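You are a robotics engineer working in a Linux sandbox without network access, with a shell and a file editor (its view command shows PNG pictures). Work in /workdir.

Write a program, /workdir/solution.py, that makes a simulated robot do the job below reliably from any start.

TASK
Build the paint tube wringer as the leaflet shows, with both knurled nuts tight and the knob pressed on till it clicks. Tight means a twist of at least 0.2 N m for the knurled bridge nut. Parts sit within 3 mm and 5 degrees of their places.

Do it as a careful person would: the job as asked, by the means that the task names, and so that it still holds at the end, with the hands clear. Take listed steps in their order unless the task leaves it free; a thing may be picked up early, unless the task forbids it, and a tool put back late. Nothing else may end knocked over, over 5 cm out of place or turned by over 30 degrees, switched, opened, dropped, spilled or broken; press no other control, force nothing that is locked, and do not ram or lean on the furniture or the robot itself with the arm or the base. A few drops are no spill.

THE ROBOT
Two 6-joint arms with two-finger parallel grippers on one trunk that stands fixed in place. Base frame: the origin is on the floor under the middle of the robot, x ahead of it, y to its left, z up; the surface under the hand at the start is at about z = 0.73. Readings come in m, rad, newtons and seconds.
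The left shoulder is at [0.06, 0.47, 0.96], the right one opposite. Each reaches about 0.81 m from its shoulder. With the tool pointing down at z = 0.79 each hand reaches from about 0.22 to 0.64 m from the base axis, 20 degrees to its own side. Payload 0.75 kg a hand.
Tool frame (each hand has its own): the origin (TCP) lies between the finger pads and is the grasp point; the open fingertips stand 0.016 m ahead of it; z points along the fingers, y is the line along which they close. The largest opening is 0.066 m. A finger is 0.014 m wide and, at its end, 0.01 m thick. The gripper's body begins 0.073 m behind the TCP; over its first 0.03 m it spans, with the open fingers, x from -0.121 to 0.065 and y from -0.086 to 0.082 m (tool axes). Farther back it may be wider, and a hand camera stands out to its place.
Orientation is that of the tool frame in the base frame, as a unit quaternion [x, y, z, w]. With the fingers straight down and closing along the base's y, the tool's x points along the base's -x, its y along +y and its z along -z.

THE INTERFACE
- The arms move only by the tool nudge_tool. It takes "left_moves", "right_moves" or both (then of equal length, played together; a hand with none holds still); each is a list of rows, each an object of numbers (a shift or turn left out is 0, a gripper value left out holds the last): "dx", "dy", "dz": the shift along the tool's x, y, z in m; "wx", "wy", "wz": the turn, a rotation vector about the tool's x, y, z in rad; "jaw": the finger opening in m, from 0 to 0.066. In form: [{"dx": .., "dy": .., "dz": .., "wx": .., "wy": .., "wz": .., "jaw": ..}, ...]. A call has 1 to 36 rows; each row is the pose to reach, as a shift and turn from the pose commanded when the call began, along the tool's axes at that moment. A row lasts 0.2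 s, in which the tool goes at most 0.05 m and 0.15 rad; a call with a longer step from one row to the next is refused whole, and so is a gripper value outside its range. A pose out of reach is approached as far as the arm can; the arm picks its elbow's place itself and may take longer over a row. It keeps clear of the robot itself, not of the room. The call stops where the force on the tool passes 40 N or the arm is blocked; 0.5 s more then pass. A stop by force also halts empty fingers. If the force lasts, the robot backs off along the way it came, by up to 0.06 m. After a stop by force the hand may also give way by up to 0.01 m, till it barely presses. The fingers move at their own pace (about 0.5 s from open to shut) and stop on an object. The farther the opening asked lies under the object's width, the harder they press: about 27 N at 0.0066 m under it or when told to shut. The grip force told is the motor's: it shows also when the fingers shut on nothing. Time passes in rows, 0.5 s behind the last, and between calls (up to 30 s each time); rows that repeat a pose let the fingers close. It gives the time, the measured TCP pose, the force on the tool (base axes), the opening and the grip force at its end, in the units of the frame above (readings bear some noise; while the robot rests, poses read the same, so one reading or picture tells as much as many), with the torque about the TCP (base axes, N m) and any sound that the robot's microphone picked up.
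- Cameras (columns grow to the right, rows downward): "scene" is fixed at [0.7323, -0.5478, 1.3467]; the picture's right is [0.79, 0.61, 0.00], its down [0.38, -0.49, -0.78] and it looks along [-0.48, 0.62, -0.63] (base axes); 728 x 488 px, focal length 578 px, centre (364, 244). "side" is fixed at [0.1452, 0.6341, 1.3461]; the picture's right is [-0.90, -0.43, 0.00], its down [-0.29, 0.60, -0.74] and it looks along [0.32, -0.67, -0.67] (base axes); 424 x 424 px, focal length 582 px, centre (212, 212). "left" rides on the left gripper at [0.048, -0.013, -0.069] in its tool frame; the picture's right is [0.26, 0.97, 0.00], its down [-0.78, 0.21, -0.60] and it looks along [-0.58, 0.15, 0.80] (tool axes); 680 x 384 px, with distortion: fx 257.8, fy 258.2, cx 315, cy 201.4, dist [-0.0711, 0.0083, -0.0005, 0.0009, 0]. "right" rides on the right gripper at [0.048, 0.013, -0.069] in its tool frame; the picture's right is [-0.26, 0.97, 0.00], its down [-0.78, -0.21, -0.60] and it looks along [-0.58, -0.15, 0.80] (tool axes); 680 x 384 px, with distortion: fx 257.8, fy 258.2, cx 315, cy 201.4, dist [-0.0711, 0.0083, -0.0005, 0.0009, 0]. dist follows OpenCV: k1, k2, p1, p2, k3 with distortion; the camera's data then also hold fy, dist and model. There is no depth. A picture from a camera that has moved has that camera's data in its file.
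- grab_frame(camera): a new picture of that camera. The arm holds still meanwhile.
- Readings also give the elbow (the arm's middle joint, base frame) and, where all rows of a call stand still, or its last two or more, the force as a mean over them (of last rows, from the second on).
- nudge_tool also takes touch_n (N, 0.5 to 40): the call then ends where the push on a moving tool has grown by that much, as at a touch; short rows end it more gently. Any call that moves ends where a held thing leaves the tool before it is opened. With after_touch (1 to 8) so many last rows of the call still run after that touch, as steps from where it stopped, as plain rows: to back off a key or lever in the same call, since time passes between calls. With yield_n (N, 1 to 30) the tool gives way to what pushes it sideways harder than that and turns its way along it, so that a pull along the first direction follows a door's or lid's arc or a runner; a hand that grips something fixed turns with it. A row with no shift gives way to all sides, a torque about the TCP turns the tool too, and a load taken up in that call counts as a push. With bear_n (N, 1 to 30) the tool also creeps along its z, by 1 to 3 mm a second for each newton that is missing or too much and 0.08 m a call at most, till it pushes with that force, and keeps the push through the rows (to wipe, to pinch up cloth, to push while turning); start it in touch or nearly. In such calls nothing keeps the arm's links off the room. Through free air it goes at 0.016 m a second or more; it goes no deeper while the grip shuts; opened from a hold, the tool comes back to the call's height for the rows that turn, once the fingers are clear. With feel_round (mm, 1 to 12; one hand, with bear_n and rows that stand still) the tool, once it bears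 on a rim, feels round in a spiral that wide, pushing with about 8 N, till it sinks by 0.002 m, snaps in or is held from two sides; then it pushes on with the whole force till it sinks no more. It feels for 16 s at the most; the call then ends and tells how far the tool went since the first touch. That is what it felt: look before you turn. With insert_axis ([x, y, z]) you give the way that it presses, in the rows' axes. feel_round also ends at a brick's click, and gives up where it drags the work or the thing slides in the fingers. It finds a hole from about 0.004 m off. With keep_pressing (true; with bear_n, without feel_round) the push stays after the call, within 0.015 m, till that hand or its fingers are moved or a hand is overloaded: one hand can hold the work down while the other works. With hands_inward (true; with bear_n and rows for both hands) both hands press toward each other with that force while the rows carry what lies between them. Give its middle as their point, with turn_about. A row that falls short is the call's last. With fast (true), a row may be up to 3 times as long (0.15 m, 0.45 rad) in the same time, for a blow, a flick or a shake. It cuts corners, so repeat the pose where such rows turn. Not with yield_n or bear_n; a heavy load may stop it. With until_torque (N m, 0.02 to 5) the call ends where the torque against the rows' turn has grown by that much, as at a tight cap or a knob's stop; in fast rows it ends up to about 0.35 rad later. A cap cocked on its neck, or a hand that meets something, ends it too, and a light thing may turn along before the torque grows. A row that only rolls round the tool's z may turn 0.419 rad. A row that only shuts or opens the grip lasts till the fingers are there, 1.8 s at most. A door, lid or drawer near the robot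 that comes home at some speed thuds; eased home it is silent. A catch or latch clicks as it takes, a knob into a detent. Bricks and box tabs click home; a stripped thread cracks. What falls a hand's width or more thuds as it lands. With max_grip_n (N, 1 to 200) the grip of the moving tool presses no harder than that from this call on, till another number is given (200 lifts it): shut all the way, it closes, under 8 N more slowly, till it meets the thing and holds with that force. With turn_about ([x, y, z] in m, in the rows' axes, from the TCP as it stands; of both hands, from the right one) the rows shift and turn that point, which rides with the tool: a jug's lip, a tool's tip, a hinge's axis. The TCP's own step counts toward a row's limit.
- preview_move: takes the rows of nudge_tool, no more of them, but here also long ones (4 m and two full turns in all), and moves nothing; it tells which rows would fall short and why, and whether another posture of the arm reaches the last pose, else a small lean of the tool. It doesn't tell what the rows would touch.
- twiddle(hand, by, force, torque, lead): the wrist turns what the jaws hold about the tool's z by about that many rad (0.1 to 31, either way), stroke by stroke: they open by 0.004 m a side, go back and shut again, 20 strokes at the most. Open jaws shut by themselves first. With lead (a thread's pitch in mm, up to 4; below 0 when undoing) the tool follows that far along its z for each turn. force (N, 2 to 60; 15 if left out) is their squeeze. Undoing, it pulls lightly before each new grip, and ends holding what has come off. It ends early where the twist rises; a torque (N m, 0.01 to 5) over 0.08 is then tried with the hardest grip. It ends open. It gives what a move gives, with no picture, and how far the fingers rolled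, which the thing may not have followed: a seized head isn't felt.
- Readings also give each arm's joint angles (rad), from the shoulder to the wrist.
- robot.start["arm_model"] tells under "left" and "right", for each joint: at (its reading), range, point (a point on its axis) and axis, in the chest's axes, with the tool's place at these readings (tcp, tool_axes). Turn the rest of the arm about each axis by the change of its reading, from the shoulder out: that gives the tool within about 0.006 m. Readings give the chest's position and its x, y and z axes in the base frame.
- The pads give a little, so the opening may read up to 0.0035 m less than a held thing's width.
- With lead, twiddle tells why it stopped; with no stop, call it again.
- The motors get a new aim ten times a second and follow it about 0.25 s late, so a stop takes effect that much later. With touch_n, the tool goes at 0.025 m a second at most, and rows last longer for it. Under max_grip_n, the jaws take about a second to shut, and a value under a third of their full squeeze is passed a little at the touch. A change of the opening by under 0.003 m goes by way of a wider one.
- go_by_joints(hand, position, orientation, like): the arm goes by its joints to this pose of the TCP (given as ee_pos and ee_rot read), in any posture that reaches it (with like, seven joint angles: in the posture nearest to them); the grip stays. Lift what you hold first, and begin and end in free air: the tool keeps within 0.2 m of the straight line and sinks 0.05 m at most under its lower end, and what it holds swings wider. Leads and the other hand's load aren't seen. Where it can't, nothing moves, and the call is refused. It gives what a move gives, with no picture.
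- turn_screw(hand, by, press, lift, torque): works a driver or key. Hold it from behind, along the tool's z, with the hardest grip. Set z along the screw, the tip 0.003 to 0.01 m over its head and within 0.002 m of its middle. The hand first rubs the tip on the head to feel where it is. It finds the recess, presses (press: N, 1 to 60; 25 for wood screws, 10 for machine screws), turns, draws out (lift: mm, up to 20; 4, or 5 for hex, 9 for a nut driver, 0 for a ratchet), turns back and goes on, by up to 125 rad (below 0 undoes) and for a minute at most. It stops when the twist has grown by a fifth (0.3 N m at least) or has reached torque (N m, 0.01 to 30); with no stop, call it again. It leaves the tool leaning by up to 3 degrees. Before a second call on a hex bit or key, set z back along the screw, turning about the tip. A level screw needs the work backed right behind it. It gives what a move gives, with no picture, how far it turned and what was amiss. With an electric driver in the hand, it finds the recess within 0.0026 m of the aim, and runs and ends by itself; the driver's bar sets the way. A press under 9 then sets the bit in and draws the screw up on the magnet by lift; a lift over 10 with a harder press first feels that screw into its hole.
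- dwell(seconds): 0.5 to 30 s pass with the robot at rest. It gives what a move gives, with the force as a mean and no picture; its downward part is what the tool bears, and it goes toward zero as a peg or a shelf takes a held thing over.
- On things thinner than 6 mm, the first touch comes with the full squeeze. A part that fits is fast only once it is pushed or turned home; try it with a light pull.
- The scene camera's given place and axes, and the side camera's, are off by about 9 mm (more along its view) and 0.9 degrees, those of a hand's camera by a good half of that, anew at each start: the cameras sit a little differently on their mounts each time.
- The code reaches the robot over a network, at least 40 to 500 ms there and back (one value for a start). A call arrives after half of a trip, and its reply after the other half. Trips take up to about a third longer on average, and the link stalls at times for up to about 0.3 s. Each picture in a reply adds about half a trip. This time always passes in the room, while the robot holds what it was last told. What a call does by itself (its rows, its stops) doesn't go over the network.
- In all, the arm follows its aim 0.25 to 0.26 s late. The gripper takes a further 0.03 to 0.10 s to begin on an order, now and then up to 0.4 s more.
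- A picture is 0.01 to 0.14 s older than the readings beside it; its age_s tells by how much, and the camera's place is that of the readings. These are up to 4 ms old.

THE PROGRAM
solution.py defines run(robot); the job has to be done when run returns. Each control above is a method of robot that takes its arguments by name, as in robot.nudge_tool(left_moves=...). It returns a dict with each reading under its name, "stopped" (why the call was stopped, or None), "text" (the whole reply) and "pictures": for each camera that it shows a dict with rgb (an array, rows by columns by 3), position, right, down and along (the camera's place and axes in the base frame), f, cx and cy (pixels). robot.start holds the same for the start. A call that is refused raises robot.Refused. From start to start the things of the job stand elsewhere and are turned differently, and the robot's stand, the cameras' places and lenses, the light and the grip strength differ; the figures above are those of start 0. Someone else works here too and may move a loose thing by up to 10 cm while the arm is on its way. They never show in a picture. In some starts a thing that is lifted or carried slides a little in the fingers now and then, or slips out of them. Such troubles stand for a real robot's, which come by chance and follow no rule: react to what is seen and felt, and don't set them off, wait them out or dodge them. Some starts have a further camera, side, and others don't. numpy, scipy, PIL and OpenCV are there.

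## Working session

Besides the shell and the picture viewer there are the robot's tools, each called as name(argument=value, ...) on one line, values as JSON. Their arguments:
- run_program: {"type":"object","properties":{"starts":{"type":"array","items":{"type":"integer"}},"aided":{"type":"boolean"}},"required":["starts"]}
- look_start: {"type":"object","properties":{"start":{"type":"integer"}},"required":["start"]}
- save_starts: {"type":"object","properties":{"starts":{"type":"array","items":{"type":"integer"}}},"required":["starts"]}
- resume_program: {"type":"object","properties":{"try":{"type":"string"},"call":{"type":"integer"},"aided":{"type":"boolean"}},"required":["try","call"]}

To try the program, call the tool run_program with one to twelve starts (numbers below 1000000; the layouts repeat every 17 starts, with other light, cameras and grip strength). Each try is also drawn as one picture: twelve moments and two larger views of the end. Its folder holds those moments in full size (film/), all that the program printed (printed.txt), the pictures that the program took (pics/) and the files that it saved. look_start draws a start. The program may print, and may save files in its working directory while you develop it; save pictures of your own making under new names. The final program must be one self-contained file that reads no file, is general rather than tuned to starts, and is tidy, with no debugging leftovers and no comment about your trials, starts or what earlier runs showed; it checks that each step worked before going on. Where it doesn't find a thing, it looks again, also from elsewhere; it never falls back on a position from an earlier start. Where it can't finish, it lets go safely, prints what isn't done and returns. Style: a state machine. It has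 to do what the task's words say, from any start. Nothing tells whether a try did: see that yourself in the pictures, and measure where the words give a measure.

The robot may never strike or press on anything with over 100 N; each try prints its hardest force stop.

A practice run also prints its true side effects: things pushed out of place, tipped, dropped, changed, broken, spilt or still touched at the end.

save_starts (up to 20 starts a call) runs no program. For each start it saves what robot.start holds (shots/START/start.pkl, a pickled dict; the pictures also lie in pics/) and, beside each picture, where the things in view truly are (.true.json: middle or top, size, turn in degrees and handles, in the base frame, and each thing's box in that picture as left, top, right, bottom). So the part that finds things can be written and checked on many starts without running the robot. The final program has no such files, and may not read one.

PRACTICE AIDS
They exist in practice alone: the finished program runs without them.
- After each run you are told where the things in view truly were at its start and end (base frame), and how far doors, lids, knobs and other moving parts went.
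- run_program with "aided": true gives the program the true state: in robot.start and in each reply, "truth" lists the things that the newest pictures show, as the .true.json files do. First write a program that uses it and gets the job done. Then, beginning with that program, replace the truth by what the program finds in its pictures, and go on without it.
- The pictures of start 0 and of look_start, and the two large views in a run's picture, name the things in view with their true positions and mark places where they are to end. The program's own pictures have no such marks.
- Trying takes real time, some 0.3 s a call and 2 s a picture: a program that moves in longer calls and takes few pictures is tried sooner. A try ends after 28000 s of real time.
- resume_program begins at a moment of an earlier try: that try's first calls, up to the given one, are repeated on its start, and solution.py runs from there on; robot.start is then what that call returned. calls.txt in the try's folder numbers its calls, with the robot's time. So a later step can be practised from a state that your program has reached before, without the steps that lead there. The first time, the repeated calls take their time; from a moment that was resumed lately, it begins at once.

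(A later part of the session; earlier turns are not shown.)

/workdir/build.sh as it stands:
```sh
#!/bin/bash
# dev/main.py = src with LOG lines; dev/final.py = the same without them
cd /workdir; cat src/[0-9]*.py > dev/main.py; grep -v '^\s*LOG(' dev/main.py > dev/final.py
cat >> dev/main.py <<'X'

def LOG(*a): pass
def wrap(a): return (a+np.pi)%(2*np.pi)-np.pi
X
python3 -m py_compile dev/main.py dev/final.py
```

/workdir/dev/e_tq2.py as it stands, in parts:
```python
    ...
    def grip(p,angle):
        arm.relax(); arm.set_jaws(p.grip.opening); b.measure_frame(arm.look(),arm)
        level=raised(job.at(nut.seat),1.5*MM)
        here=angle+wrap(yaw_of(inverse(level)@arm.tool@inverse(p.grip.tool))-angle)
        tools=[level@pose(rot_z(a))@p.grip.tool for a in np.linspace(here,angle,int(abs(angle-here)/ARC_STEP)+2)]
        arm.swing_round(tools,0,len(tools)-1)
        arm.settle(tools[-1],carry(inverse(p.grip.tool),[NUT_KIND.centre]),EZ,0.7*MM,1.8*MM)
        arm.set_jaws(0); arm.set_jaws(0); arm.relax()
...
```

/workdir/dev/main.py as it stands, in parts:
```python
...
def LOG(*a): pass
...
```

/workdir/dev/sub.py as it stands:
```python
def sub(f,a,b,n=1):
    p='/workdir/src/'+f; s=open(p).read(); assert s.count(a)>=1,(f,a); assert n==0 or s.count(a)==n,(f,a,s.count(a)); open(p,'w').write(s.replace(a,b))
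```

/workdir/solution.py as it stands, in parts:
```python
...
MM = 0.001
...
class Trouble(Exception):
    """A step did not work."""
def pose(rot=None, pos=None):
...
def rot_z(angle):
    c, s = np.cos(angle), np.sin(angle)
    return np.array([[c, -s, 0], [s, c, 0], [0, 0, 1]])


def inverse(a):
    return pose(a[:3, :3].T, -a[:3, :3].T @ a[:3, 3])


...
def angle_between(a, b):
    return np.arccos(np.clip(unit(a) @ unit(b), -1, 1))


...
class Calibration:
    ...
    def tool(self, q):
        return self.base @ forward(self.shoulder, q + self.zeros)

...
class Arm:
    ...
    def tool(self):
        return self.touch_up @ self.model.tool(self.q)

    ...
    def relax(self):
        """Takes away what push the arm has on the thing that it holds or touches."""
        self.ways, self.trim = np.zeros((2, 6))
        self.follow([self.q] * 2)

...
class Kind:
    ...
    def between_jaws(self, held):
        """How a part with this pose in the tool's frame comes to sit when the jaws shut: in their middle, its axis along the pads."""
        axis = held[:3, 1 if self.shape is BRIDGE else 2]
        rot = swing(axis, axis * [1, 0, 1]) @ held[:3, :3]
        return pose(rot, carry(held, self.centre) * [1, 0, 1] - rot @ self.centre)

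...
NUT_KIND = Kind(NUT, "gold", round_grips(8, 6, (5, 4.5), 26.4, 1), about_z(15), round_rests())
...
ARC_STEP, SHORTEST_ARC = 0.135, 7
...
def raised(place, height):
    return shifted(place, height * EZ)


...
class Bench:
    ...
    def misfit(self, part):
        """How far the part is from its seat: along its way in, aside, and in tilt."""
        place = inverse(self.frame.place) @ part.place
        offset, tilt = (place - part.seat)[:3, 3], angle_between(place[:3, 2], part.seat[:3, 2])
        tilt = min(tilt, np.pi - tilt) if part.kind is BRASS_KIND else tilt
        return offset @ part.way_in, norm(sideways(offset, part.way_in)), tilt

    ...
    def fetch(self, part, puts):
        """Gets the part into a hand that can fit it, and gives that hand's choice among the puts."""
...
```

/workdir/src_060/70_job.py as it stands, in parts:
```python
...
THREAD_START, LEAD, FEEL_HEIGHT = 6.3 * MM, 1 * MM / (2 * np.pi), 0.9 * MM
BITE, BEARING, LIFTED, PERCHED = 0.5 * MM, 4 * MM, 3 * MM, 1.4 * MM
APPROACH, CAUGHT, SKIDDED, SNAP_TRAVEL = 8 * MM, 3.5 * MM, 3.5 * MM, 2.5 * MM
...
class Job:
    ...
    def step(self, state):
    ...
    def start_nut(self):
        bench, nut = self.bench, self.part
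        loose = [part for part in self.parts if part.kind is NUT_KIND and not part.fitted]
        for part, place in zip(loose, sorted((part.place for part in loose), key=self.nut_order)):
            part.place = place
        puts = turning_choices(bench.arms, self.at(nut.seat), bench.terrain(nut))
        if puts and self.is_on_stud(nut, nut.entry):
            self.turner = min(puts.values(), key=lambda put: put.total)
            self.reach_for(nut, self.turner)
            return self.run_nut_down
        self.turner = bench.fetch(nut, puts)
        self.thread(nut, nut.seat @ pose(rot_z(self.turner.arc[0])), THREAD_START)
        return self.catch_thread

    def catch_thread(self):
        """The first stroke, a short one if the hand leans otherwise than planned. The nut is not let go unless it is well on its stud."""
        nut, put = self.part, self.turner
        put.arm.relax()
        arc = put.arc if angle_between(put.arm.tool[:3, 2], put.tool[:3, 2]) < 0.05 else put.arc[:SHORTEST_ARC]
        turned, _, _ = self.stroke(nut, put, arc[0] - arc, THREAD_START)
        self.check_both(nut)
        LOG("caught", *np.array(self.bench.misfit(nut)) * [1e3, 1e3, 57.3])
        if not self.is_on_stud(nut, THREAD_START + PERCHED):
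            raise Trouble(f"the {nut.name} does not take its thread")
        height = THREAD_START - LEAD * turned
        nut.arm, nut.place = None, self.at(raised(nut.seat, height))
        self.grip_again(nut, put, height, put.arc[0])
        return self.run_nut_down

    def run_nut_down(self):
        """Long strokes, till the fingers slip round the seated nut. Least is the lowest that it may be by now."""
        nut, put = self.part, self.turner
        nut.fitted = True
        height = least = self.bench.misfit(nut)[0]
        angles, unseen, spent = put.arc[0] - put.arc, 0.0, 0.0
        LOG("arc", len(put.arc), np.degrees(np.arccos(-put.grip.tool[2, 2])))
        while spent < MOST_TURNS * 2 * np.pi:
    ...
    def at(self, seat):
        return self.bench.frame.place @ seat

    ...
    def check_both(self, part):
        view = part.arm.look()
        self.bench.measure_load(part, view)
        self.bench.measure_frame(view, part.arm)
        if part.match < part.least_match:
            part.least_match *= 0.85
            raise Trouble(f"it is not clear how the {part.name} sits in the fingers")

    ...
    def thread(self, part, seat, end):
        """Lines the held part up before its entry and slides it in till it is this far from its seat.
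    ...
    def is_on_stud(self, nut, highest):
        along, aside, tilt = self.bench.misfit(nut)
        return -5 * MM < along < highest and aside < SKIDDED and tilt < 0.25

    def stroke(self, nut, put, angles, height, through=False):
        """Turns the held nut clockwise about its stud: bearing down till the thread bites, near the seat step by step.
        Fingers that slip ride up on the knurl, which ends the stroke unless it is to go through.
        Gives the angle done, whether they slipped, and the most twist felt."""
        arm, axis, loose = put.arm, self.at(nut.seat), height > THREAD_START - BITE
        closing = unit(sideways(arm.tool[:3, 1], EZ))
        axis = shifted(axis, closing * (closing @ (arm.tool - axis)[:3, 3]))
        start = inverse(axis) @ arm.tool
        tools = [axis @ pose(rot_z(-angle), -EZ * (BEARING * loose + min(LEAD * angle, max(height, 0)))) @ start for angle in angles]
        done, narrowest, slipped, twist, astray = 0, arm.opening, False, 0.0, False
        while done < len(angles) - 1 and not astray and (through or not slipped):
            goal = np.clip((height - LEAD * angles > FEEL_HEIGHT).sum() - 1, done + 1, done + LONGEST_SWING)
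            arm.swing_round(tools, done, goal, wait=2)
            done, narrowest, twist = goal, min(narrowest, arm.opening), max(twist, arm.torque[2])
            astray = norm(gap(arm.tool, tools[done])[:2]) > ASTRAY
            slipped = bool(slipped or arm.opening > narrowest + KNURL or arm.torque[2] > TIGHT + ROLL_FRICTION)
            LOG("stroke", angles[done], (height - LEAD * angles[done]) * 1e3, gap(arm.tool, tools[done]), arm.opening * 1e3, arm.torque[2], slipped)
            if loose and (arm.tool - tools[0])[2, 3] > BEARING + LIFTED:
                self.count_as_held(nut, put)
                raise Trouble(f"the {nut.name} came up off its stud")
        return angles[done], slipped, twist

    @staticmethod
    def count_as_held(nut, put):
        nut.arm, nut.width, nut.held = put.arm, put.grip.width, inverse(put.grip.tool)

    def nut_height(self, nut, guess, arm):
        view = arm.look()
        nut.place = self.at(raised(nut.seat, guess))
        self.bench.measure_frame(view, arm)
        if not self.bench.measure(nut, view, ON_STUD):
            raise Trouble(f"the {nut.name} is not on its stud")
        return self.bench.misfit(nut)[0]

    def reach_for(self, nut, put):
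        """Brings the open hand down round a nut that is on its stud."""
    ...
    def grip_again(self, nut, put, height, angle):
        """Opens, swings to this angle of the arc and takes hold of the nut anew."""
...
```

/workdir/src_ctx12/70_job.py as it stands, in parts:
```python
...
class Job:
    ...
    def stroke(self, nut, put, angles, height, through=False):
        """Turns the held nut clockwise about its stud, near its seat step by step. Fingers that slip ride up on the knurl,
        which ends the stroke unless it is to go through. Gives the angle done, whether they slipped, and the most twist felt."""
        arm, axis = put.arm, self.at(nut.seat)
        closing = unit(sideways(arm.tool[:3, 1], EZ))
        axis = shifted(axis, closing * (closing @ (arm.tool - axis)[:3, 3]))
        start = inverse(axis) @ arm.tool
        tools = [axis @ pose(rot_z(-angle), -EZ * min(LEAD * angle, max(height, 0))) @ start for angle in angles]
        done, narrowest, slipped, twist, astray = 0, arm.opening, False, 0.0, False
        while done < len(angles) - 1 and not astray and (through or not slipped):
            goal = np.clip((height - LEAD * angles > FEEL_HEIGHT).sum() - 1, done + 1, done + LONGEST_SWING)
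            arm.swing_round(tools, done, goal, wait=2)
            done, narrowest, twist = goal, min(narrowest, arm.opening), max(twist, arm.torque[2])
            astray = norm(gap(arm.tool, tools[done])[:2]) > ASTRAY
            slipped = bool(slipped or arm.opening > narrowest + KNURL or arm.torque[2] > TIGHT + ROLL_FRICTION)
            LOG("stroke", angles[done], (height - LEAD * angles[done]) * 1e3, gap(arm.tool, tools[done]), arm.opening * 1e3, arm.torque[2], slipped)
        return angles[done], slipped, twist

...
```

```bash
cd /workdir; grep -n "inject\|rise\|raised" runs/053_start179/solution.py | head -5; cd dev; export PYTHONPATH=.:$PYTHONPATH; cat > /tmp/e.py <<'E'
from sub import sub
sub('70_job.py','''            self.reach_for(nut, self.turner)
            return self.run_nut_down
        self.turner = bench.fetch(nut, puts)
        self.thread(nut, nut.seat @ pose(rot_z(self.turner.arc[0])), THREAD_START)
        return self.catch_thread

    def catch_thread(self):
        """The first stroke, a short one if the hand leans otherwise than planned. The nut is not let go unless it is well on its stud."""
        nut, put = self.part, self.turner
        put.arm.relax()
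        arc = put.arc if angle_between(put.arm.tool[:3, 2], put.tool[:3, 2]) < 0.05 else put.arc[:SHORTEST_ARC]
        turned, _, _ = self.stroke(nut, put, arc[0] - arc, THREAD_START)
        self.check_both(nut)
        LOG("caught", *np.array(self.bench.misfit(nut)) * [1e3, 1e3, 57.3])
        if not self.is_on_stud(nut, THREAD_START + PERCHED):
            raise Trouble(f"the {nut.name} does not take its thread")
        height = THREAD_START - LEAD * turned
        nut.arm, nut.place = None, self.at(raised(nut.seat, height))
        self.grip_again(nut, put, height, put.arc[0])
        return self.run_nut_down
''','''            self.reach_for(nut, self.turner)
        else:
            self.turner = bench.fetch(nut, puts)
            self.thread(nut, nut.seat @ pose(rot_z(self.turner.arc[0])), THREAD_START)
            self.turner.arm.relax()
            nut.place = self.at(raised(nut.seat, THREAD_START))
        return self.catch_thread

    def catch_thread(self):
        """Strokes that bear down, till the thread has bitten; a short one if the hand leans otherwise than planned.
        The fingers do not open before the nut is seen to be well on its stud."""
        nut, put = self.part, self.turner
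        height = min(self.bench.misfit(nut)[0], THREAD_START)
        if height < THREAD_START - BITE:
            return self.run_nut_down
        if nut.arm is None:
            self.count_as_held(nut, put)
        arc = put.arc if angle_between(put.arm.tool[:3, 2], put.tool[:3, 2]) < 0.05 else put.arc[:SHORTEST_ARC]
        turned, _, _ = self.stroke(nut, put, arc[0] - arc, height, bearing=BEARING)
        self.check_both(nut)
        LOG("caught", *np.array(self.bench.misfit(nut)) * [1e3, 1e3, 57.3])
        if not self.is_on_stud(nut, THREAD_START + PERCHED):
            raise Trouble(f"the {nut.name} does not take its thread")
        height -= LEAD * turned
        nut.arm, nut.place = None, self.at(raised(nut.seat, height))
        self.grip_again(nut, put, height, put.arc[0])
        return self.catch_thread
''')
sub('70_job.py','BITE, BEARING, LIFTED, PERCHED = 0.5 * MM, 4 * MM, 3 * MM, 1.4 * MM','BITE, BEARING, PERCHED = 0.5 * MM, 7 * MM, 1.4 * MM')
sub('70_job.py','''    def stroke(self, nut, put, angles, height, through=False):
        """Turns the held nut clockwise about its stud: bearing down till the thread bites, near the seat step by step.
''','''    def stroke(self, nut, put, angles, height, bearing=0.0, through=False):
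        """Turns the held nut clockwise about its stud, near the seat step by step; to bear down, the hand aims so much lower.
''')
sub('70_job.py','''        arm, axis, loose = put.arm, self.at(nut.seat), height > THREAD_START - BITE
''','''        arm, axis = put.arm, self.at(nut.seat)
''')
sub('70_job.py','BEARING * loose + min','bearing + min')
sub('70_job.py','''            if loose and (arm.tool - tools[0])[2, 3] > BEARING + LIFTED:
                self.count_as_held(nut, put)
                raise Trouble(f"the {nut.name} came up off its stud")
''','')
sub('70_job.py','''    @staticmethod
    def count_as_held(nut, put):
        nut.arm, nut.width, nut.held = put.arm, put.grip.width, inverse(put.grip.tool)
''','''    @staticmethod
    def count_as_held(nut, put):
        nut.arm, nut.width = put.arm, put.grip.width
        nut.held = NUT_KIND.between_jaws(inverse(put.arm.tool) @ nut.place)
''')
E
python3 /tmp/e.py; cd ..; ./build.sh; sed -n '/def start_nut/,/def tighten_nut/p' src/70_job.py; dev/rs.sh
```

```text
    def start_nut(self):
        bench, nut = self.bench, self.part
        loose = [part for part in self.parts if part.kind is NUT_KIND and not part.fitted]
        for part, place in zip(loose, sorted((part.place for part in loose), key=self.nut_order)):
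            part.place = place
        puts = turning_choices(bench.arms, self.at(nut.seat), bench.terrain(nut))
        if puts and self.is_on_stud(nut, nut.entry):
            self.turner = min(puts.values(), key=lambda put: put.total)
            self.reach_for(nut, self.turner)
        else:
            self.turner = bench.fetch(nut, puts)
            self.thread(nut, nut.seat @ pose(rot_z(self.turner.arc[0])), THREAD_START)
            self.turner.arm.relax()
            nut.place = self.at(raised(nut.seat, THREAD_START))
        return self.catch_thread

    def catch_thread(self):
        """Strokes that bear down, till the thread has bitten; a short one if the hand leans otherwise than planned.
        The fingers do not open before the nut is seen to be well on its stud."""
        nut, put = self.part, self.turner
        height = min(self.bench.misfit(nut)[0], THREAD_START)
        if height < THREAD_START - BITE:
            return self.run_nut_down
        if nut.arm is None:
            self.count_as_held(nut, put)
        arc = put.arc if angle_between(put.arm.tool[:3, 2], put.tool[:3, 2]) < 0.05 else put.arc[:SHORTEST_ARC]
        turned, _, _ = self.stroke(nut, put, arc[0] - arc, height, bearing=BEARING)
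        self.check_both(nut)
        LOG("caught", *np.array(self.bench.misfit(nut)) * [1e3, 1e3, 57.3])
        if not self.is_on_stud(nut, THREAD_START + PERCHED):
            raise Trouble(f"the {nut.name} does not take its thread")
        height -= LEAD * turned
        nut.arm, nut.place = None, self.at(raised(nut.seat, height))
        self.grip_again(nut, put, height, put.arc[0])
        return self.catch_thread

    def run_nut_down(self):
        """Long strokes, till the fingers slip round the seated nut. Least is the lowest that it may be by now."""
        nut, put = self.part, self.turner
        nut.fitted = True
        height = least = self.bench.misfit(nut)[0]
        angles, unseen, spent = put.arc[0] - put.arc, 0.0, 0.0
        LOG("arc", len(put.arc), np.degrees(np.arccos(-put.grip.tool[2, 2])))
        while spent < MOST_TURNS * 2 * np.pi:
            turned, slipped, _ = self.stroke(nut, put, angles, least)
            height, least, unseen, spent = height - LEAD * turned, least - LEAD * turned, unseen + turned, spent + max(turned, 1.0)
            if unseen > 6 or slipped or turned < angles[-1] or least < FEEL_HEIGHT:
                height, unseen = self.nut_height(nut, max(height, 0.0), put.arm), 0.0
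                least = min(least, height)
            if slipped and height < SEAT_PLAY:
                if least < FEEL_HEIGHT:
                    return self.tighten_nut
                least = FEEL_HEIGHT
            self.grip_again(nut, put, height, put.arc[0])
        raise Trouble(f"the {nut.name} does not run down its stud")

    def tighten_nut(self):
```

run_program(starts=[216,217,218,219,220,222,223,227,228,230,231,232], aided=true)

```text
start 216: the program ran to its end; ended at 1968 s after 953 calls; force stops 0; side effects: none; picture: runs/061_start216/film.png
truly, at the start (base frame, m): steel drive roller middle [0.38, 0.243, 0.753], turned 0.0 degrees; brass roller middle [0.48, 0.255, 0.753], turned 0.0 degrees; black bridge middle [0.579, 0.029, 0.745], turned 89.0 degrees; knurled bridge nut middle [0.556, 0.238, 0.745], turned 107.0 degrees; knurled bridge nut middle [0.339, -0.135, 0.745], turned 161.0 degrees; cream knob middle [0.384, -0.251, 0.741], turned -108.0 degrees; wringer frame middle [0.443, 0.08, 0.784], turned -90.0 degrees; wringer work mat middle [0.44, 0.08, 0.743], turned -90.0 degrees
truly, at the end (base frame, m): steel drive roller middle [0.461, 0.067, 0.776], turned 0.0 degrees; brass roller middle [0.461, 0.079, 0.797], turned 0.0 degrees; black bridge middle [0.468, 0.077, 0.812], turned -90.0 degrees; knurled bridge nut middle [0.478, 0.118, 0.828], turned -134.0 degrees; knurled bridge nut middle [0.478, 0.038, 0.828], turned -151.0 degrees; cream knob middle [0.461, 0.013, 0.776], turned 0.0 degrees
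Trouble: stopped in row 8 (right hand): the held thing left the tool; the commanded pose is now the measured one
The left nut is tight, at a twist of 0.45 N m.
The right nut is tight, at a twist of 0.36 N m.
Trouble: the knob does not go into its place
The wringer is built.
calls 953 t 1968.2 real 2221 cpu 227 MB 307

start 217: the program ran to its end; ended at 1418 s after 706 calls; force stops 0; side effects: none; picture: runs/061_start217/film.png
truly, at the start (base frame, m): steel drive roller middle [0.329, 0.243, 0.753], turned 0.0 degrees; brass roller middle [0.429, 0.255, 0.753], turned 0.0 degrees; black bridge middle [0.486, -0.179, 0.743], turned 178.0 degrees; knurled bridge nut middle [0.375, -0.178, 0.745], turned -135.0 degrees; knurled bridge nut middle [0.53, 0.004, 0.745], turned 105.0 degrees; cream knob middle [0.323, -0.112, 0.749], turned -116.0 degrees; wringer frame middle [0.392, 0.08, 0.784], turned -90.0 degrees; wringer work mat middle [0.39, 0.08, 0.743], turned -90.0 degrees
truly, at the end (base frame, m): steel drive roller middle [0.408, 0.069, 0.776], turned -1.0 degrees; brass roller middle [0.409, 0.079, 0.797], turned -2.0 degrees; black bridge middle [0.416, 0.08, 0.812], turned -92.0 degrees; knurled bridge nut middle [0.425, 0.039, 0.828], turned -22.0 degrees; knurled bridge nut middle [0.427, 0.119, 0.828], turned -110.0 degrees; cream knob middle [0.407, 0.015, 0.776], turned -1.0 degrees; wringer frame middle [0.391, 0.08, 0.784], turned -91.0 degrees
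The left nut is tight, at a twist of 0.45 N m.
Trouble: the right nut left the fingers
The right nut is tight, at a twist of 0.36 N m.
The wringer is built.
calls 706 t 1417.6 real 1816 cpu 189 MB 308

start 218: the program ran to its end; ended at 1302 s after 761 calls; force stops 0; side effects: none; picture: runs/061_start218/film.png
truly, at the start (base frame, m): steel drive roller middle [0.379, 0.193, 0.753], turned 0.0 degrees; brass roller middle [0.479, 0.205, 0.753], turned 0.0 degrees; black bridge middle [0.392, -0.233, 0.742], turned -126.0 degrees; knurled bridge nut middle [0.542, 0.128, 0.745], turned 9.0 degrees; knurled bridge nut middle [0.56, 0.065, 0.745], turned -9.0 degrees; cream knob middle [0.298, -0.117, 0.749], turned -80.0 degrees; wringer frame middle [0.442, 0.03, 0.784], turned -90.0 degrees; wringer work mat middle [0.44, 0.03, 0.743], turned -90.0 degrees
truly, at the end (base frame, m): steel drive roller middle [0.461, 0.018, 0.776], turned -2.0 degrees; brass roller middle [0.461, 0.03, 0.797], turned -2.0 degrees; black bridge middle [0.468, 0.028, 0.812], turned -92.0 degrees; knurled bridge nut middle [0.48, 0.068, 0.828], turned 77.0 degrees; knurled bridge nut middle [0.477, -0.012, 0.828], turned 46.0 degrees; cream knob middle [0.459, -0.036, 0.776], turned -1.0 degrees
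The left nut is tight, at a twist of 0.39 N m.
The right nut is tight, at a twist of 0.40 N m.
The wringer is built.
calls 761 t 1302.4 real 1736 cpu 121 MB 307

start 219: the program ran to its end; ended at 1508 s after 899 calls; force stops 0; side effects: none; picture: runs/061_start219/film.png
truly, at the start (base frame, m): steel drive roller middle [0.38, 0.143, 0.753], turned 0.0 degrees; brass roller middle [0.48, 0.155, 0.753], turned 0.0 degrees; black bridge middle [0.496, -0.248, 0.747], turned 14.0 degrees; knurled bridge nut middle [0.54, -0.098, 0.745], turned 62.0 degrees; knurled bridge nut middle [0.438, -0.129, 0.745], turned -52.0 degrees; cream knob middle [0.305, -0.291, 0.744], turned -115.0 degrees; wringer frame middle [0.443, -0.02, 0.784], turned -90.0 degrees; wringer work mat middle [0.44, -0.02, 0.743], turned -90.0 degrees
truly, at the end (base frame, m): steel drive roller middle [0.463, -0.031, 0.776], turned 3.0 degrees; brass roller middle [0.463, -0.019, 0.797], turned 3.0 degrees; black bridge middle [0.47, -0.019, 0.812], turned -87.0 degrees; knurled bridge nut middle [0.478, 0.021, 0.828], turned 38.0 degrees; knurled bridge nut middle [0.482, -0.059, 0.828], turned -12.0 degrees; cream knob middle [0.466, -0.084, 0.776], turned -177.0 degrees
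The left nut is tight, at a twist of 0.32 N m.
The right nut is tight, at a twist of 0.45 N m.
The wringer is built.
calls 899 t 1508.2 real 2035 cpu 153 MB 307

start 220: the program ran to its end; ended at 1253 s after 685 calls; force stops 0; side effects: none; picture: runs/061_start220/film.png
truly, at the start (base frame, m): steel drive roller middle [0.379, 0.293, 0.753], turned 0.0 degrees; brass roller middle [0.479, 0.305, 0.753], turned 0.0 degrees; black bridge middle [0.476, -0.146, 0.742], turned -86.0 degrees; knurled bridge nut middle [0.564, 0.186, 0.745], turned 178.0 degrees; knurled bridge nut middle [0.331, 0.088, 0.745], turned 36.0 degrees; cream knob middle [0.314, 0.251, 0.749], turned 142.0 degrees; wringer frame middle [0.442, 0.13, 0.784], turned -90.0 degrees; wringer work mat middle [0.44, 0.13, 0.743], turned -90.0 degrees
truly, at the end (base frame, m): steel drive roller middle [0.461, 0.119, 0.776], turned 0.0 degrees; brass roller middle [0.461, 0.13, 0.797], turned 0.0 degrees; black bridge middle [0.468, 0.13, 0.812], turned -90.0 degrees; knurled bridge nut middle [0.478, 0.17, 0.828], turned 108.0 degrees; knurled bridge nut middle [0.478, 0.09, 0.828], turned -176.0 degrees; cream knob middle [0.461, 0.065, 0.776], turned 180.0 degrees; wringer frame middle [0.443, 0.13, 0.784], turned -90.0 degrees; wringer work mat middle [0.44, 0.13, 0.743], turned -90.0 degrees
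The left nut is tight, at a twist of 0.35 N m.
The right nut is tight, at a twist of 0.32 N m.
The wringer is built.
calls 685 t 1252.5 real 1685 cpu 165 MB 303

start 222: the program ran to its end; ended at 1872 s after 856 calls; force stops 0; side effects: none; picture: runs/061_start222/film.png
truly, at the start (base frame, m): steel drive roller middle [0.379, 0.193, 0.753], turned 0.0 degrees; brass roller middle [0.479, 0.205, 0.753], turned 0.0 degrees; black bridge middle [0.439, -0.191, 0.745], turned 120.0 degrees; knurled bridge nut middle [0.325, -0.029, 0.745], turned 34.0 degrees; knurled bridge nut middle [0.561, -0.05, 0.745], turned -42.0 degrees; cream knob middle [0.543, 0.115, 0.749], turned 130.0 degrees; wringer frame middle [0.442, 0.03, 0.784], turned -90.0 degrees; wringer work mat middle [0.44, 0.03, 0.743], turned -90.0 degrees; wringer leaflet middle [0.73, 0.141, 0.863], turned -89.0 degrees
truly, at the end (base frame, m): steel drive roller middle [0.462, 0.016, 0.776], turned 0.0 degrees; brass roller middle [0.462, 0.027, 0.797], turned 0.0 degrees; black bridge middle [0.469, 0.028, 0.812], turned -91.0 degrees; knurled bridge nut middle [0.479, 0.067, 0.828], turned 91.0 degrees; knurled bridge nut middle [0.479, -0.013, 0.828], turned -47.0 degrees; cream knob middle [0.462, -0.038, 0.776], turned 0.0 degrees
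The left nut is tight, at a twist of 0.47 N m.
The right nut is tight, at a twist of 0.39 N m.
Trouble: the knob left the fingers
The wringer is built.
calls 856 t 1872.1 real 2146 cpu 210 MB 307

start 223: the program ran to its end; ended at 1551 s after 829 calls; force stops 0; side effects: none; picture: runs/061_start223/film.png
truly, at the start (base frame, m): steel drive roller middle [0.43, 0.243, 0.753], turned 0.0 degrees; brass roller middle [0.53, 0.255, 0.753], turned 0.0 degrees; black bridge middle [0.395, -0.186, 0.738], turned -7.0 degrees; knurled bridge nut middle [0.596, 0.234, 0.745], turned -30.0 degrees; knurled bridge nut middle [0.346, -0.103, 0.745], turned 99.0 degrees; cream knob middle [0.637, -0.026, 0.749], turned 9.0 degrees; wringer frame middle [0.493, 0.08, 0.784], turned -90.0 degrees; wringer work mat middle [0.49, 0.08, 0.743], turned -90.0 degrees
truly, at the end (base frame, m): steel drive roller middle [0.507, 0.064, 0.776], turned -8.0 degrees; brass roller middle [0.508, 0.076, 0.797], turned -8.0 degrees; black bridge middle [0.515, 0.074, 0.812], turned -99.0 degrees; knurled bridge nut middle [0.531, 0.112, 0.828], turned -3.0 degrees; knurled bridge nut middle [0.519, 0.033, 0.828], turned 107.0 degrees; cream knob middle [0.499, 0.011, 0.776], turned 172.0 degrees
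The left nut is tight, at a twist of 0.41 N m.
The right nut is tight, at a twist of 0.34 N m.
The wringer is built.
calls 829 t 1550.6 real 1941 cpu 118 MB 293

start 227: the program ran to its end; ended at 1439 s after 794 calls; force stops 0; side effects: none; picture: runs/061_start227/film.png
truly, at the start (base frame, m): steel drive roller middle [0.38, 0.193, 0.753], turned 0.0 degrees; brass roller middle [0.48, 0.205, 0.753], turned 0.0 degrees; black bridge middle [0.303, -0.209, 0.742], turned 88.0 degrees; knurled bridge nut middle [0.322, 0.147, 0.745], turned 22.0 degrees; knurled bridge nut middle [0.563, -0.081, 0.745], turned -40.0 degrees; cream knob middle [0.313, 0.01, 0.749], turned 80.0 degrees; wringer frame middle [0.442, 0.03, 0.784], turned -90.0 degrees; wringer work mat middle [0.44, 0.03, 0.743], turned -90.0 degrees; wringer leaflet middle [0.761, 0.028, 0.863], turned -100.0 degrees
truly, at the end (base frame, m): steel drive roller middle [0.461, 0.014, 0.776], turned -1.0 degrees; brass roller middle [0.462, 0.026, 0.797], turned -1.0 degrees; black bridge middle [0.468, 0.025, 0.812], turned -92.0 degrees; knurled bridge nut middle [0.479, 0.064, 0.828], turned 51.0 degrees; knurled bridge nut middle [0.477, -0.016, 0.828], turned -30.0 degrees; cream knob middle [0.46, -0.04, 0.776], turned 179.0 degrees
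The left nut is tight, at a twist of 0.36 N m.
The right nut is tight, at a twist of 0.30 N m.
The wringer is built.
calls 794 t 1438.5 real 1894 cpu 125 MB 307

start 228: the program ran to its end; ended at 1274 s after 705 calls; force stops 0; side effects: none; picture: runs/061_start228/film.png
truly, at the start (base frame, m): steel drive roller middle [0.379, 0.093, 0.753], turned 0.0 degrees; brass roller middle [0.479, 0.105, 0.753], turned 0.0 degrees; black bridge middle [0.461, -0.232, 0.747], turned -80.0 degrees; knurled bridge nut middle [0.475, -0.336, 0.741], turned -36.0 degrees; knurled bridge nut middle [0.587, -0.089, 0.745], turned -122.0 degrees; cream knob middle [0.31, -0.27, 0.749], turned 89.0 degrees; wringer frame middle [0.443, -0.07, 0.784], turned -90.0 degrees; wringer work mat middle [0.44, -0.07, 0.743], turned -90.0 degrees
truly, at the end (base frame, m): steel drive roller middle [0.461, -0.08, 0.776], turned 0.0 degrees; brass roller middle [0.461, -0.069, 0.797], turned 0.0 degrees; black bridge middle [0.468, -0.069, 0.812], turned -90.0 degrees; knurled bridge nut middle [0.477, -0.109, 0.828], turned -145.0 degrees; knurled bridge nut middle [0.478, -0.029, 0.828], turned -67.0 degrees; cream knob middle [0.46, -0.134, 0.776], turned 180.0 degrees
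The left nut is tight, at a twist of 0.38 N m.
The right nut is tight, at a twist of 0.37 N m.
The wringer is built.
calls 705 t 1274.4 real 1751 cpu 144 MB 306

start 230: the program ran to its end; ended at 1509 s after 853 calls; force stops 0; side effects: none; picture: runs/061_start230/film.png
truly, at the start (base frame, m): steel drive roller middle [0.43, 0.343, 0.753], turned 0.0 degrees; brass roller middle [0.53, 0.355, 0.753], turned 0.0 degrees; black bridge middle [0.575, -0.037, 0.745], turned -164.0 degrees; knurled bridge nut middle [0.643, 0.254, 0.745], turned 104.0 degrees; knurled bridge nut middle [0.455, -0.068, 0.745], turned 31.0 degrees; cream knob middle [0.371, -0.073, 0.749], turned -129.0 degrees; wringer frame middle [0.493, 0.18, 0.784], turned -90.0 degrees; wringer work mat middle [0.49, 0.18, 0.743], turned -90.0 degrees
truly, at the end (base frame, m): steel drive roller middle [0.489, 0.158, 0.776], turned -16.0 degrees; brass roller middle [0.492, 0.169, 0.797], turned 164.0 degrees; black bridge middle [0.499, 0.166, 0.812], turned -106.0 degrees; knurled bridge nut middle [0.52, 0.202, 0.828], turned 171.0 degrees; knurled bridge nut middle [0.497, 0.125, 0.828], turned 88.0 degrees; cream knob middle [0.474, 0.106, 0.776], turned -16.0 degrees; wringer frame middle [0.475, 0.174, 0.784], turned -106.0 degrees; wringer work mat middle [0.49, 0.181, 0.743], turned -90.0 degrees
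Trouble: stopped in row 21 (right hand): the held thing left the tool; the commanded pose is now the measured one
The left nut is tight, at a twist of 0.28 N m.
The right nut is tight, at a twist of 0.36 N m.
The wringer is built.
calls 853 t 1509.1 real 1931 cpu 136 MB 293

start 231: the program ran to its end; ended at 1425 s after 635 calls; force stops 0; side effects: none; picture: runs/061_start231/film.png
truly, at the start (base frame, m): steel drive roller middle [0.429, 0.343, 0.753], turned 0.0 degrees; brass roller middle [0.529, 0.355, 0.753], turned 0.0 degrees; black bridge middle [0.508, 0.064, 0.745], turned -180.0 degrees; knurled bridge nut middle [0.579, 0.142, 0.745], turned -96.0 degrees; knurled bridge nut middle [0.507, -0.114, 0.737], turned 44.0 degrees; cream knob middle [0.424, -0.121, 0.741], turned 114.0 degrees; wringer frame middle [0.492, 0.18, 0.784], turned -90.0 degrees; wringer work mat middle [0.49, 0.18, 0.743], turned -90.0 degrees
truly, at the end (base frame, m): steel drive roller middle [0.51, 0.169, 0.776], turned 0.0 degrees; brass roller middle [0.51, 0.18, 0.797], turned 0.0 degrees; black bridge middle [0.518, 0.179, 0.812], turned -90.0 degrees; knurled bridge nut middle [0.527, 0.22, 0.828], turned 172.0 degrees; knurled bridge nut middle [0.528, 0.14, 0.828], turned 140.0 degrees; cream knob middle [0.51, 0.115, 0.776], turned 0.0 degrees; wringer frame middle [0.493, 0.18, 0.784], turned -90.0 degrees; wringer work mat middle [0.491, 0.18, 0.743], turned -90.0 degrees
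The left nut is tight, at a twist of 0.47 N m.
The right nut is tight, at a twist of 0.42 N m.
The wringer is built.
calls 635 t 1424.9 real 1842 cpu 170 MB 297

start 232: the program ran to its end; ended at 1511 s after 971 calls; force stops 0; side effects: none; picture: runs/061_start232/film.png
truly, at the start (base frame, m): steel drive roller middle [0.43, 0.143, 0.753], turned 0.0 degrees; brass roller middle [0.53, 0.155, 0.753], turned 0.0 degrees; black bridge middle [0.509, -0.171, 0.746], turned 122.0 degrees; knurled bridge nut middle [0.599, -0.097, 0.745], turned 52.0 degrees; knurled bridge nut middle [0.347, -0.053, 0.745], turned 133.0 degrees; cream knob middle [0.597, -0.182, 0.749], turned -157.0 degrees; wringer frame middle [0.493, -0.02, 0.784], turned -90.0 degrees; wringer work mat middle [0.49, -0.02, 0.743], turned -90.0 degrees
truly, at the end (base frame, m): steel drive roller middle [0.512, -0.031, 0.776], turned -1.0 degrees; brass roller middle [0.512, -0.02, 0.797], turned -1.0 degrees; black bridge middle [0.518, -0.021, 0.812], turned -91.0 degrees; knurled bridge nut middle [0.528, -0.061, 0.828], turned 39.0 degrees; knurled bridge nut middle [0.529, 0.019, 0.828], turned -160.0 degrees; cream knob middle [0.511, -0.085, 0.776], turned -1.0 degrees
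The left nut is tight, at a twist of 0.28 N m.
The right nut is tight, at a twist of 0.28 N m.
The wringer is built.
calls 971 t 1511.1 real 2020 cpu 121 MB 306
```

```bash
cd /workdir; cp -r src src_061; grep -h "caught" runs/061*/log.txt | awk '{print $3,$4,$5}' | python3 -c "
import sys,numpy as np
A=np.loadtxt(sys.stdin); print(len(A),np.percentile(A,[0,5,50,95,100],axis=0).T.round(2))"; grep -E " frame \[|== state| arc " runs/061_start230/log.txt | awk '/catch_thread left/{p=1} p' | sed 's/ frame //; s/\[//; s/\]//; s/|[^ ]* [^ ]* / /; s/== state [0-9]* //' | cut -c1-34 | tr '\n' ';'
```

```text
41 [[4.24 4.49 5.32 6.17 6.71]
 [0.07 0.12 0.59 1.7  2.46]
 [0.09 0.14 0.38 0.76 1.  ]]
294 catch_thread left nut t=610.6;298-0.3 0.3 -0.3 -0.1 0.58;303 catch_thread left nut t=633.3;303 run_nut_down left nut t=633.3;303 arc 33 20;3150.0 0.1 -0.2 0.0 0.574;3330.0 0.0 -0.3 -0.0 0.571;3510.0 0.1 -0.3 0.0 0.572;3650.2 0.1 -0.3 -0.2 0.567;401-0.3 0.0 0.0 0.3 0.582;401 tighten_nut left nut t=835.9;418-0.0 0.0 -0.0 -0.2 0.628;434-0.1 0.0 -0.0 -0.0 0.624;450-0.0 0.1 -0.0 -0.0 0.627;469-0.0 0.1 -0.0 0.0 0.627;487-0.0 0.1 -0.0 -0.0 0.625;4910.2 -0.1 -0.1 0.0 0.666;491 start_nut right nut t=948.6;504-0.7 0.3 -0.0 0.2 0.612;517-0.1 0.1 -0.0 -0.1 0.599;518 catch_thread right nut t=991.2;5211.0 1.2 -0.1 -0.3 0.725;527 catch_thread right nut t=1009.;530-0.0 -0.1 -0.1 -0.1 0.73;537 catch_thread right nut t=1028.;537 run_nut_down right nut t=1028.;537 arc 22 30;547-3.3 -2.6 0.1 -1.9 0.669;557-1.5 -0.8 0.1 -1.3 0.676;566-1.4 -0.8 0.1 -1.3 0.673;576-1.9 -0.7 0.1 -1.6 0.683;594-1.7 -0.9 0.1 -1.5 0.672;602-1.4 -0.6 0.0 -1.4 0.68;621-2.4 -1.0 0.1 -2.0 0.67;629-1.8 -0.6 0.0 -1.6 0.668;639-1.2 -0.3 -0.1 -1.0 0.629;6720.6 1.1 -0.1 -1.4 0.738;691-1.6 -1.2 -0.1 -0.2 0.488;7190.3 0.8 -0.2 -0.8 0.75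;736-0.9 -1.1 -0.0 0.4 0.551;736 tighten_nut right nut t=1337.7;756-0.3 -0.1 -0.0 0.1 0.622;773-0.1 -0.1 -0.0 -0.1 0.631;793-0.0 0.1 -0.0 0.1 0.634;812-0.0 -0.1 -0.0 -0.1 0.634;8160.1 0.1 0.0 -0.1 0.67;816 press_on knob t=1433.6;8290.6 1.5 -0.3 -0.2 0.683;832-0.6 -1.1 0.2 0.1 0.61;846-0.0 0.1 0.3 -0.0 0.592;851-0.0 -0.2 0.0 -0.2 0.626;851 finish  t=1496.5;
```

```bash
cd /workdir; for s in 217 222; do n=$(grep -n TROUBLE runs/061_start$s/log.txt | tail -1 | cut -d: -f1); sed -n "$((n-4)),${n}p" runs/061_start$s/log.txt | cut -c1-110; echo; done;  n=$(grep -n TROUBLE runs/061_start216/log.txt | tail -1 | cut -d: -f1); awk '/at grip knob/{p=1} p' runs/061_start216/log.txt | sed '/TROUBLE/q' | grep -v "settle\|candidates" | cut -c1-100 | tail -32
```

```text
395 plan 4.48 right <-15.1,-257.9,18.0 y-135 t0> None
399 measure right nut [-0.0 -0.0 -0.2|-0.1 0.2 -0.0] 0.685
402   settle [0.174 -0.497 -0.814] 0.588
402 at grip right nut [-0.2 0.5 0.8|0.0 -0.1 0.3]
405 TROUBLE the right nut left the fingers

742 plan inf left <122.4,165.0,22.5 y127 t5> None
745 measure knob [0.1 -0.5 -0.5|0.3 0.2 1.1] 0.628
748   settle [0.573 0.462 0.358] 0.736
748 at grip knob [-0.6 -0.4 -0.4|-0.1 0.0 -0.0]
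751 TROUBLE the knob left the fingers

835 slide 15.5 [0.0757 -16 0.805]
836 slide 13.5 [-1.31 -14.8 -0.432]
840 slide 11.5 [-0.378 -12.7 0.341]
841 slide 9.5 [0.109 -12.7 -0.00165]
842 slide 7.5 [1.38 -12.7 -0.761]
842   wiggle
844 slide 6.5 [3.05 -12.6 -1.95]
845 load knob [0.0 -0.2 0.0|0.3 -0.0 -0.1] 0.54 0.554 0.0383
845 frame [-0.1 -0.5 -0.1|-0.0 0.0 -0.2] 0.546
845 threaded [3.53 -12.4 -2.19] 0.335
847 draw 3 -1.51
848 draw 6 0.0407
849 draw 9 0.352
850 draw 12 -0.361
852 load knob [-0.1 -0.0 -0.0|0.1 -0.0 -0.0] 0.52 0.52 0.0383
852 frame [0.2 0.4 0.1|0.0 -0.0 -0.0] 0.6
853 slide 22.5 [-0.935 -21.8 -1.4]
855 slide 19 [2.1 -18.9 -0.577]
858 slide 17 [0.261 -18.3 -0.885]
859 slide 15 [-0.564 -16.2 -0.905]
860 slide 13 [-0.817 -14.5 -0.983]
863 slide 11 [0.59 -12.8 -0.991]
864 slide 9 [2.34 -12.8 -2.28]
865 slide 7 [2.78 -12.8 -2.63]
866 load knob [0.0 0.0 0.1|0.0 0.0 -0.0] 0.543 0.559 0.0383
866 frame [-0.5 -0.6 -0.1|-0.0 0.0 0.5] 0.539
866 threaded [2.57 -12.5 -2.64] 0.922
868 draw 3 0.621
869 draw 6 1.01
870 draw 9 0.832
871 draw 12 1.73
871 TROUBLE the knob does not go into its place
```

```bash
cd /workdir; ls; cat solution.py | head -30; wc -l src/* dev/final.py dev/good_060.py; cat build.sh
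```

```text
build.sh
dev
pics
runs
shots
solution.py
src
src_060
src_061
src_ctx10
src_ctx12
src_ctx13
src_ctx8
src_ctx9
start0
v
import sys; sys.path.insert(0,'/workdir/dev')
import go
def run(robot):
    go.whole(robot)
   107 src/10_geometry.py
   297 src/20_camera.py
   152 src/25_shapes.py
    46 src/27_parts.py
   287 src/30_arm.py
   150 src/35_kinds.py
   116 src/40_search.py
   217 src/50_planning.py
   358 src/60_bench.py
   387 src/70_job.py
  2096 dev/final.py
  2091 dev/good_060.py
  6304 total
#!/bin/bash
# dev/main.py = src with LOG lines; dev/final.py = the same without them
cd /workdir; cat src/[0-9]*.py > dev/main.py; grep -v '^\s*LOG(' dev/main.py > dev/final.py
cat >> dev/main.py <<'X'

def LOG(*a): pass
def wrap(a): return (a+np.pi)%(2*np.pi)-np.pi
X
python3 -m py_compile dev/main.py dev/final.py
```

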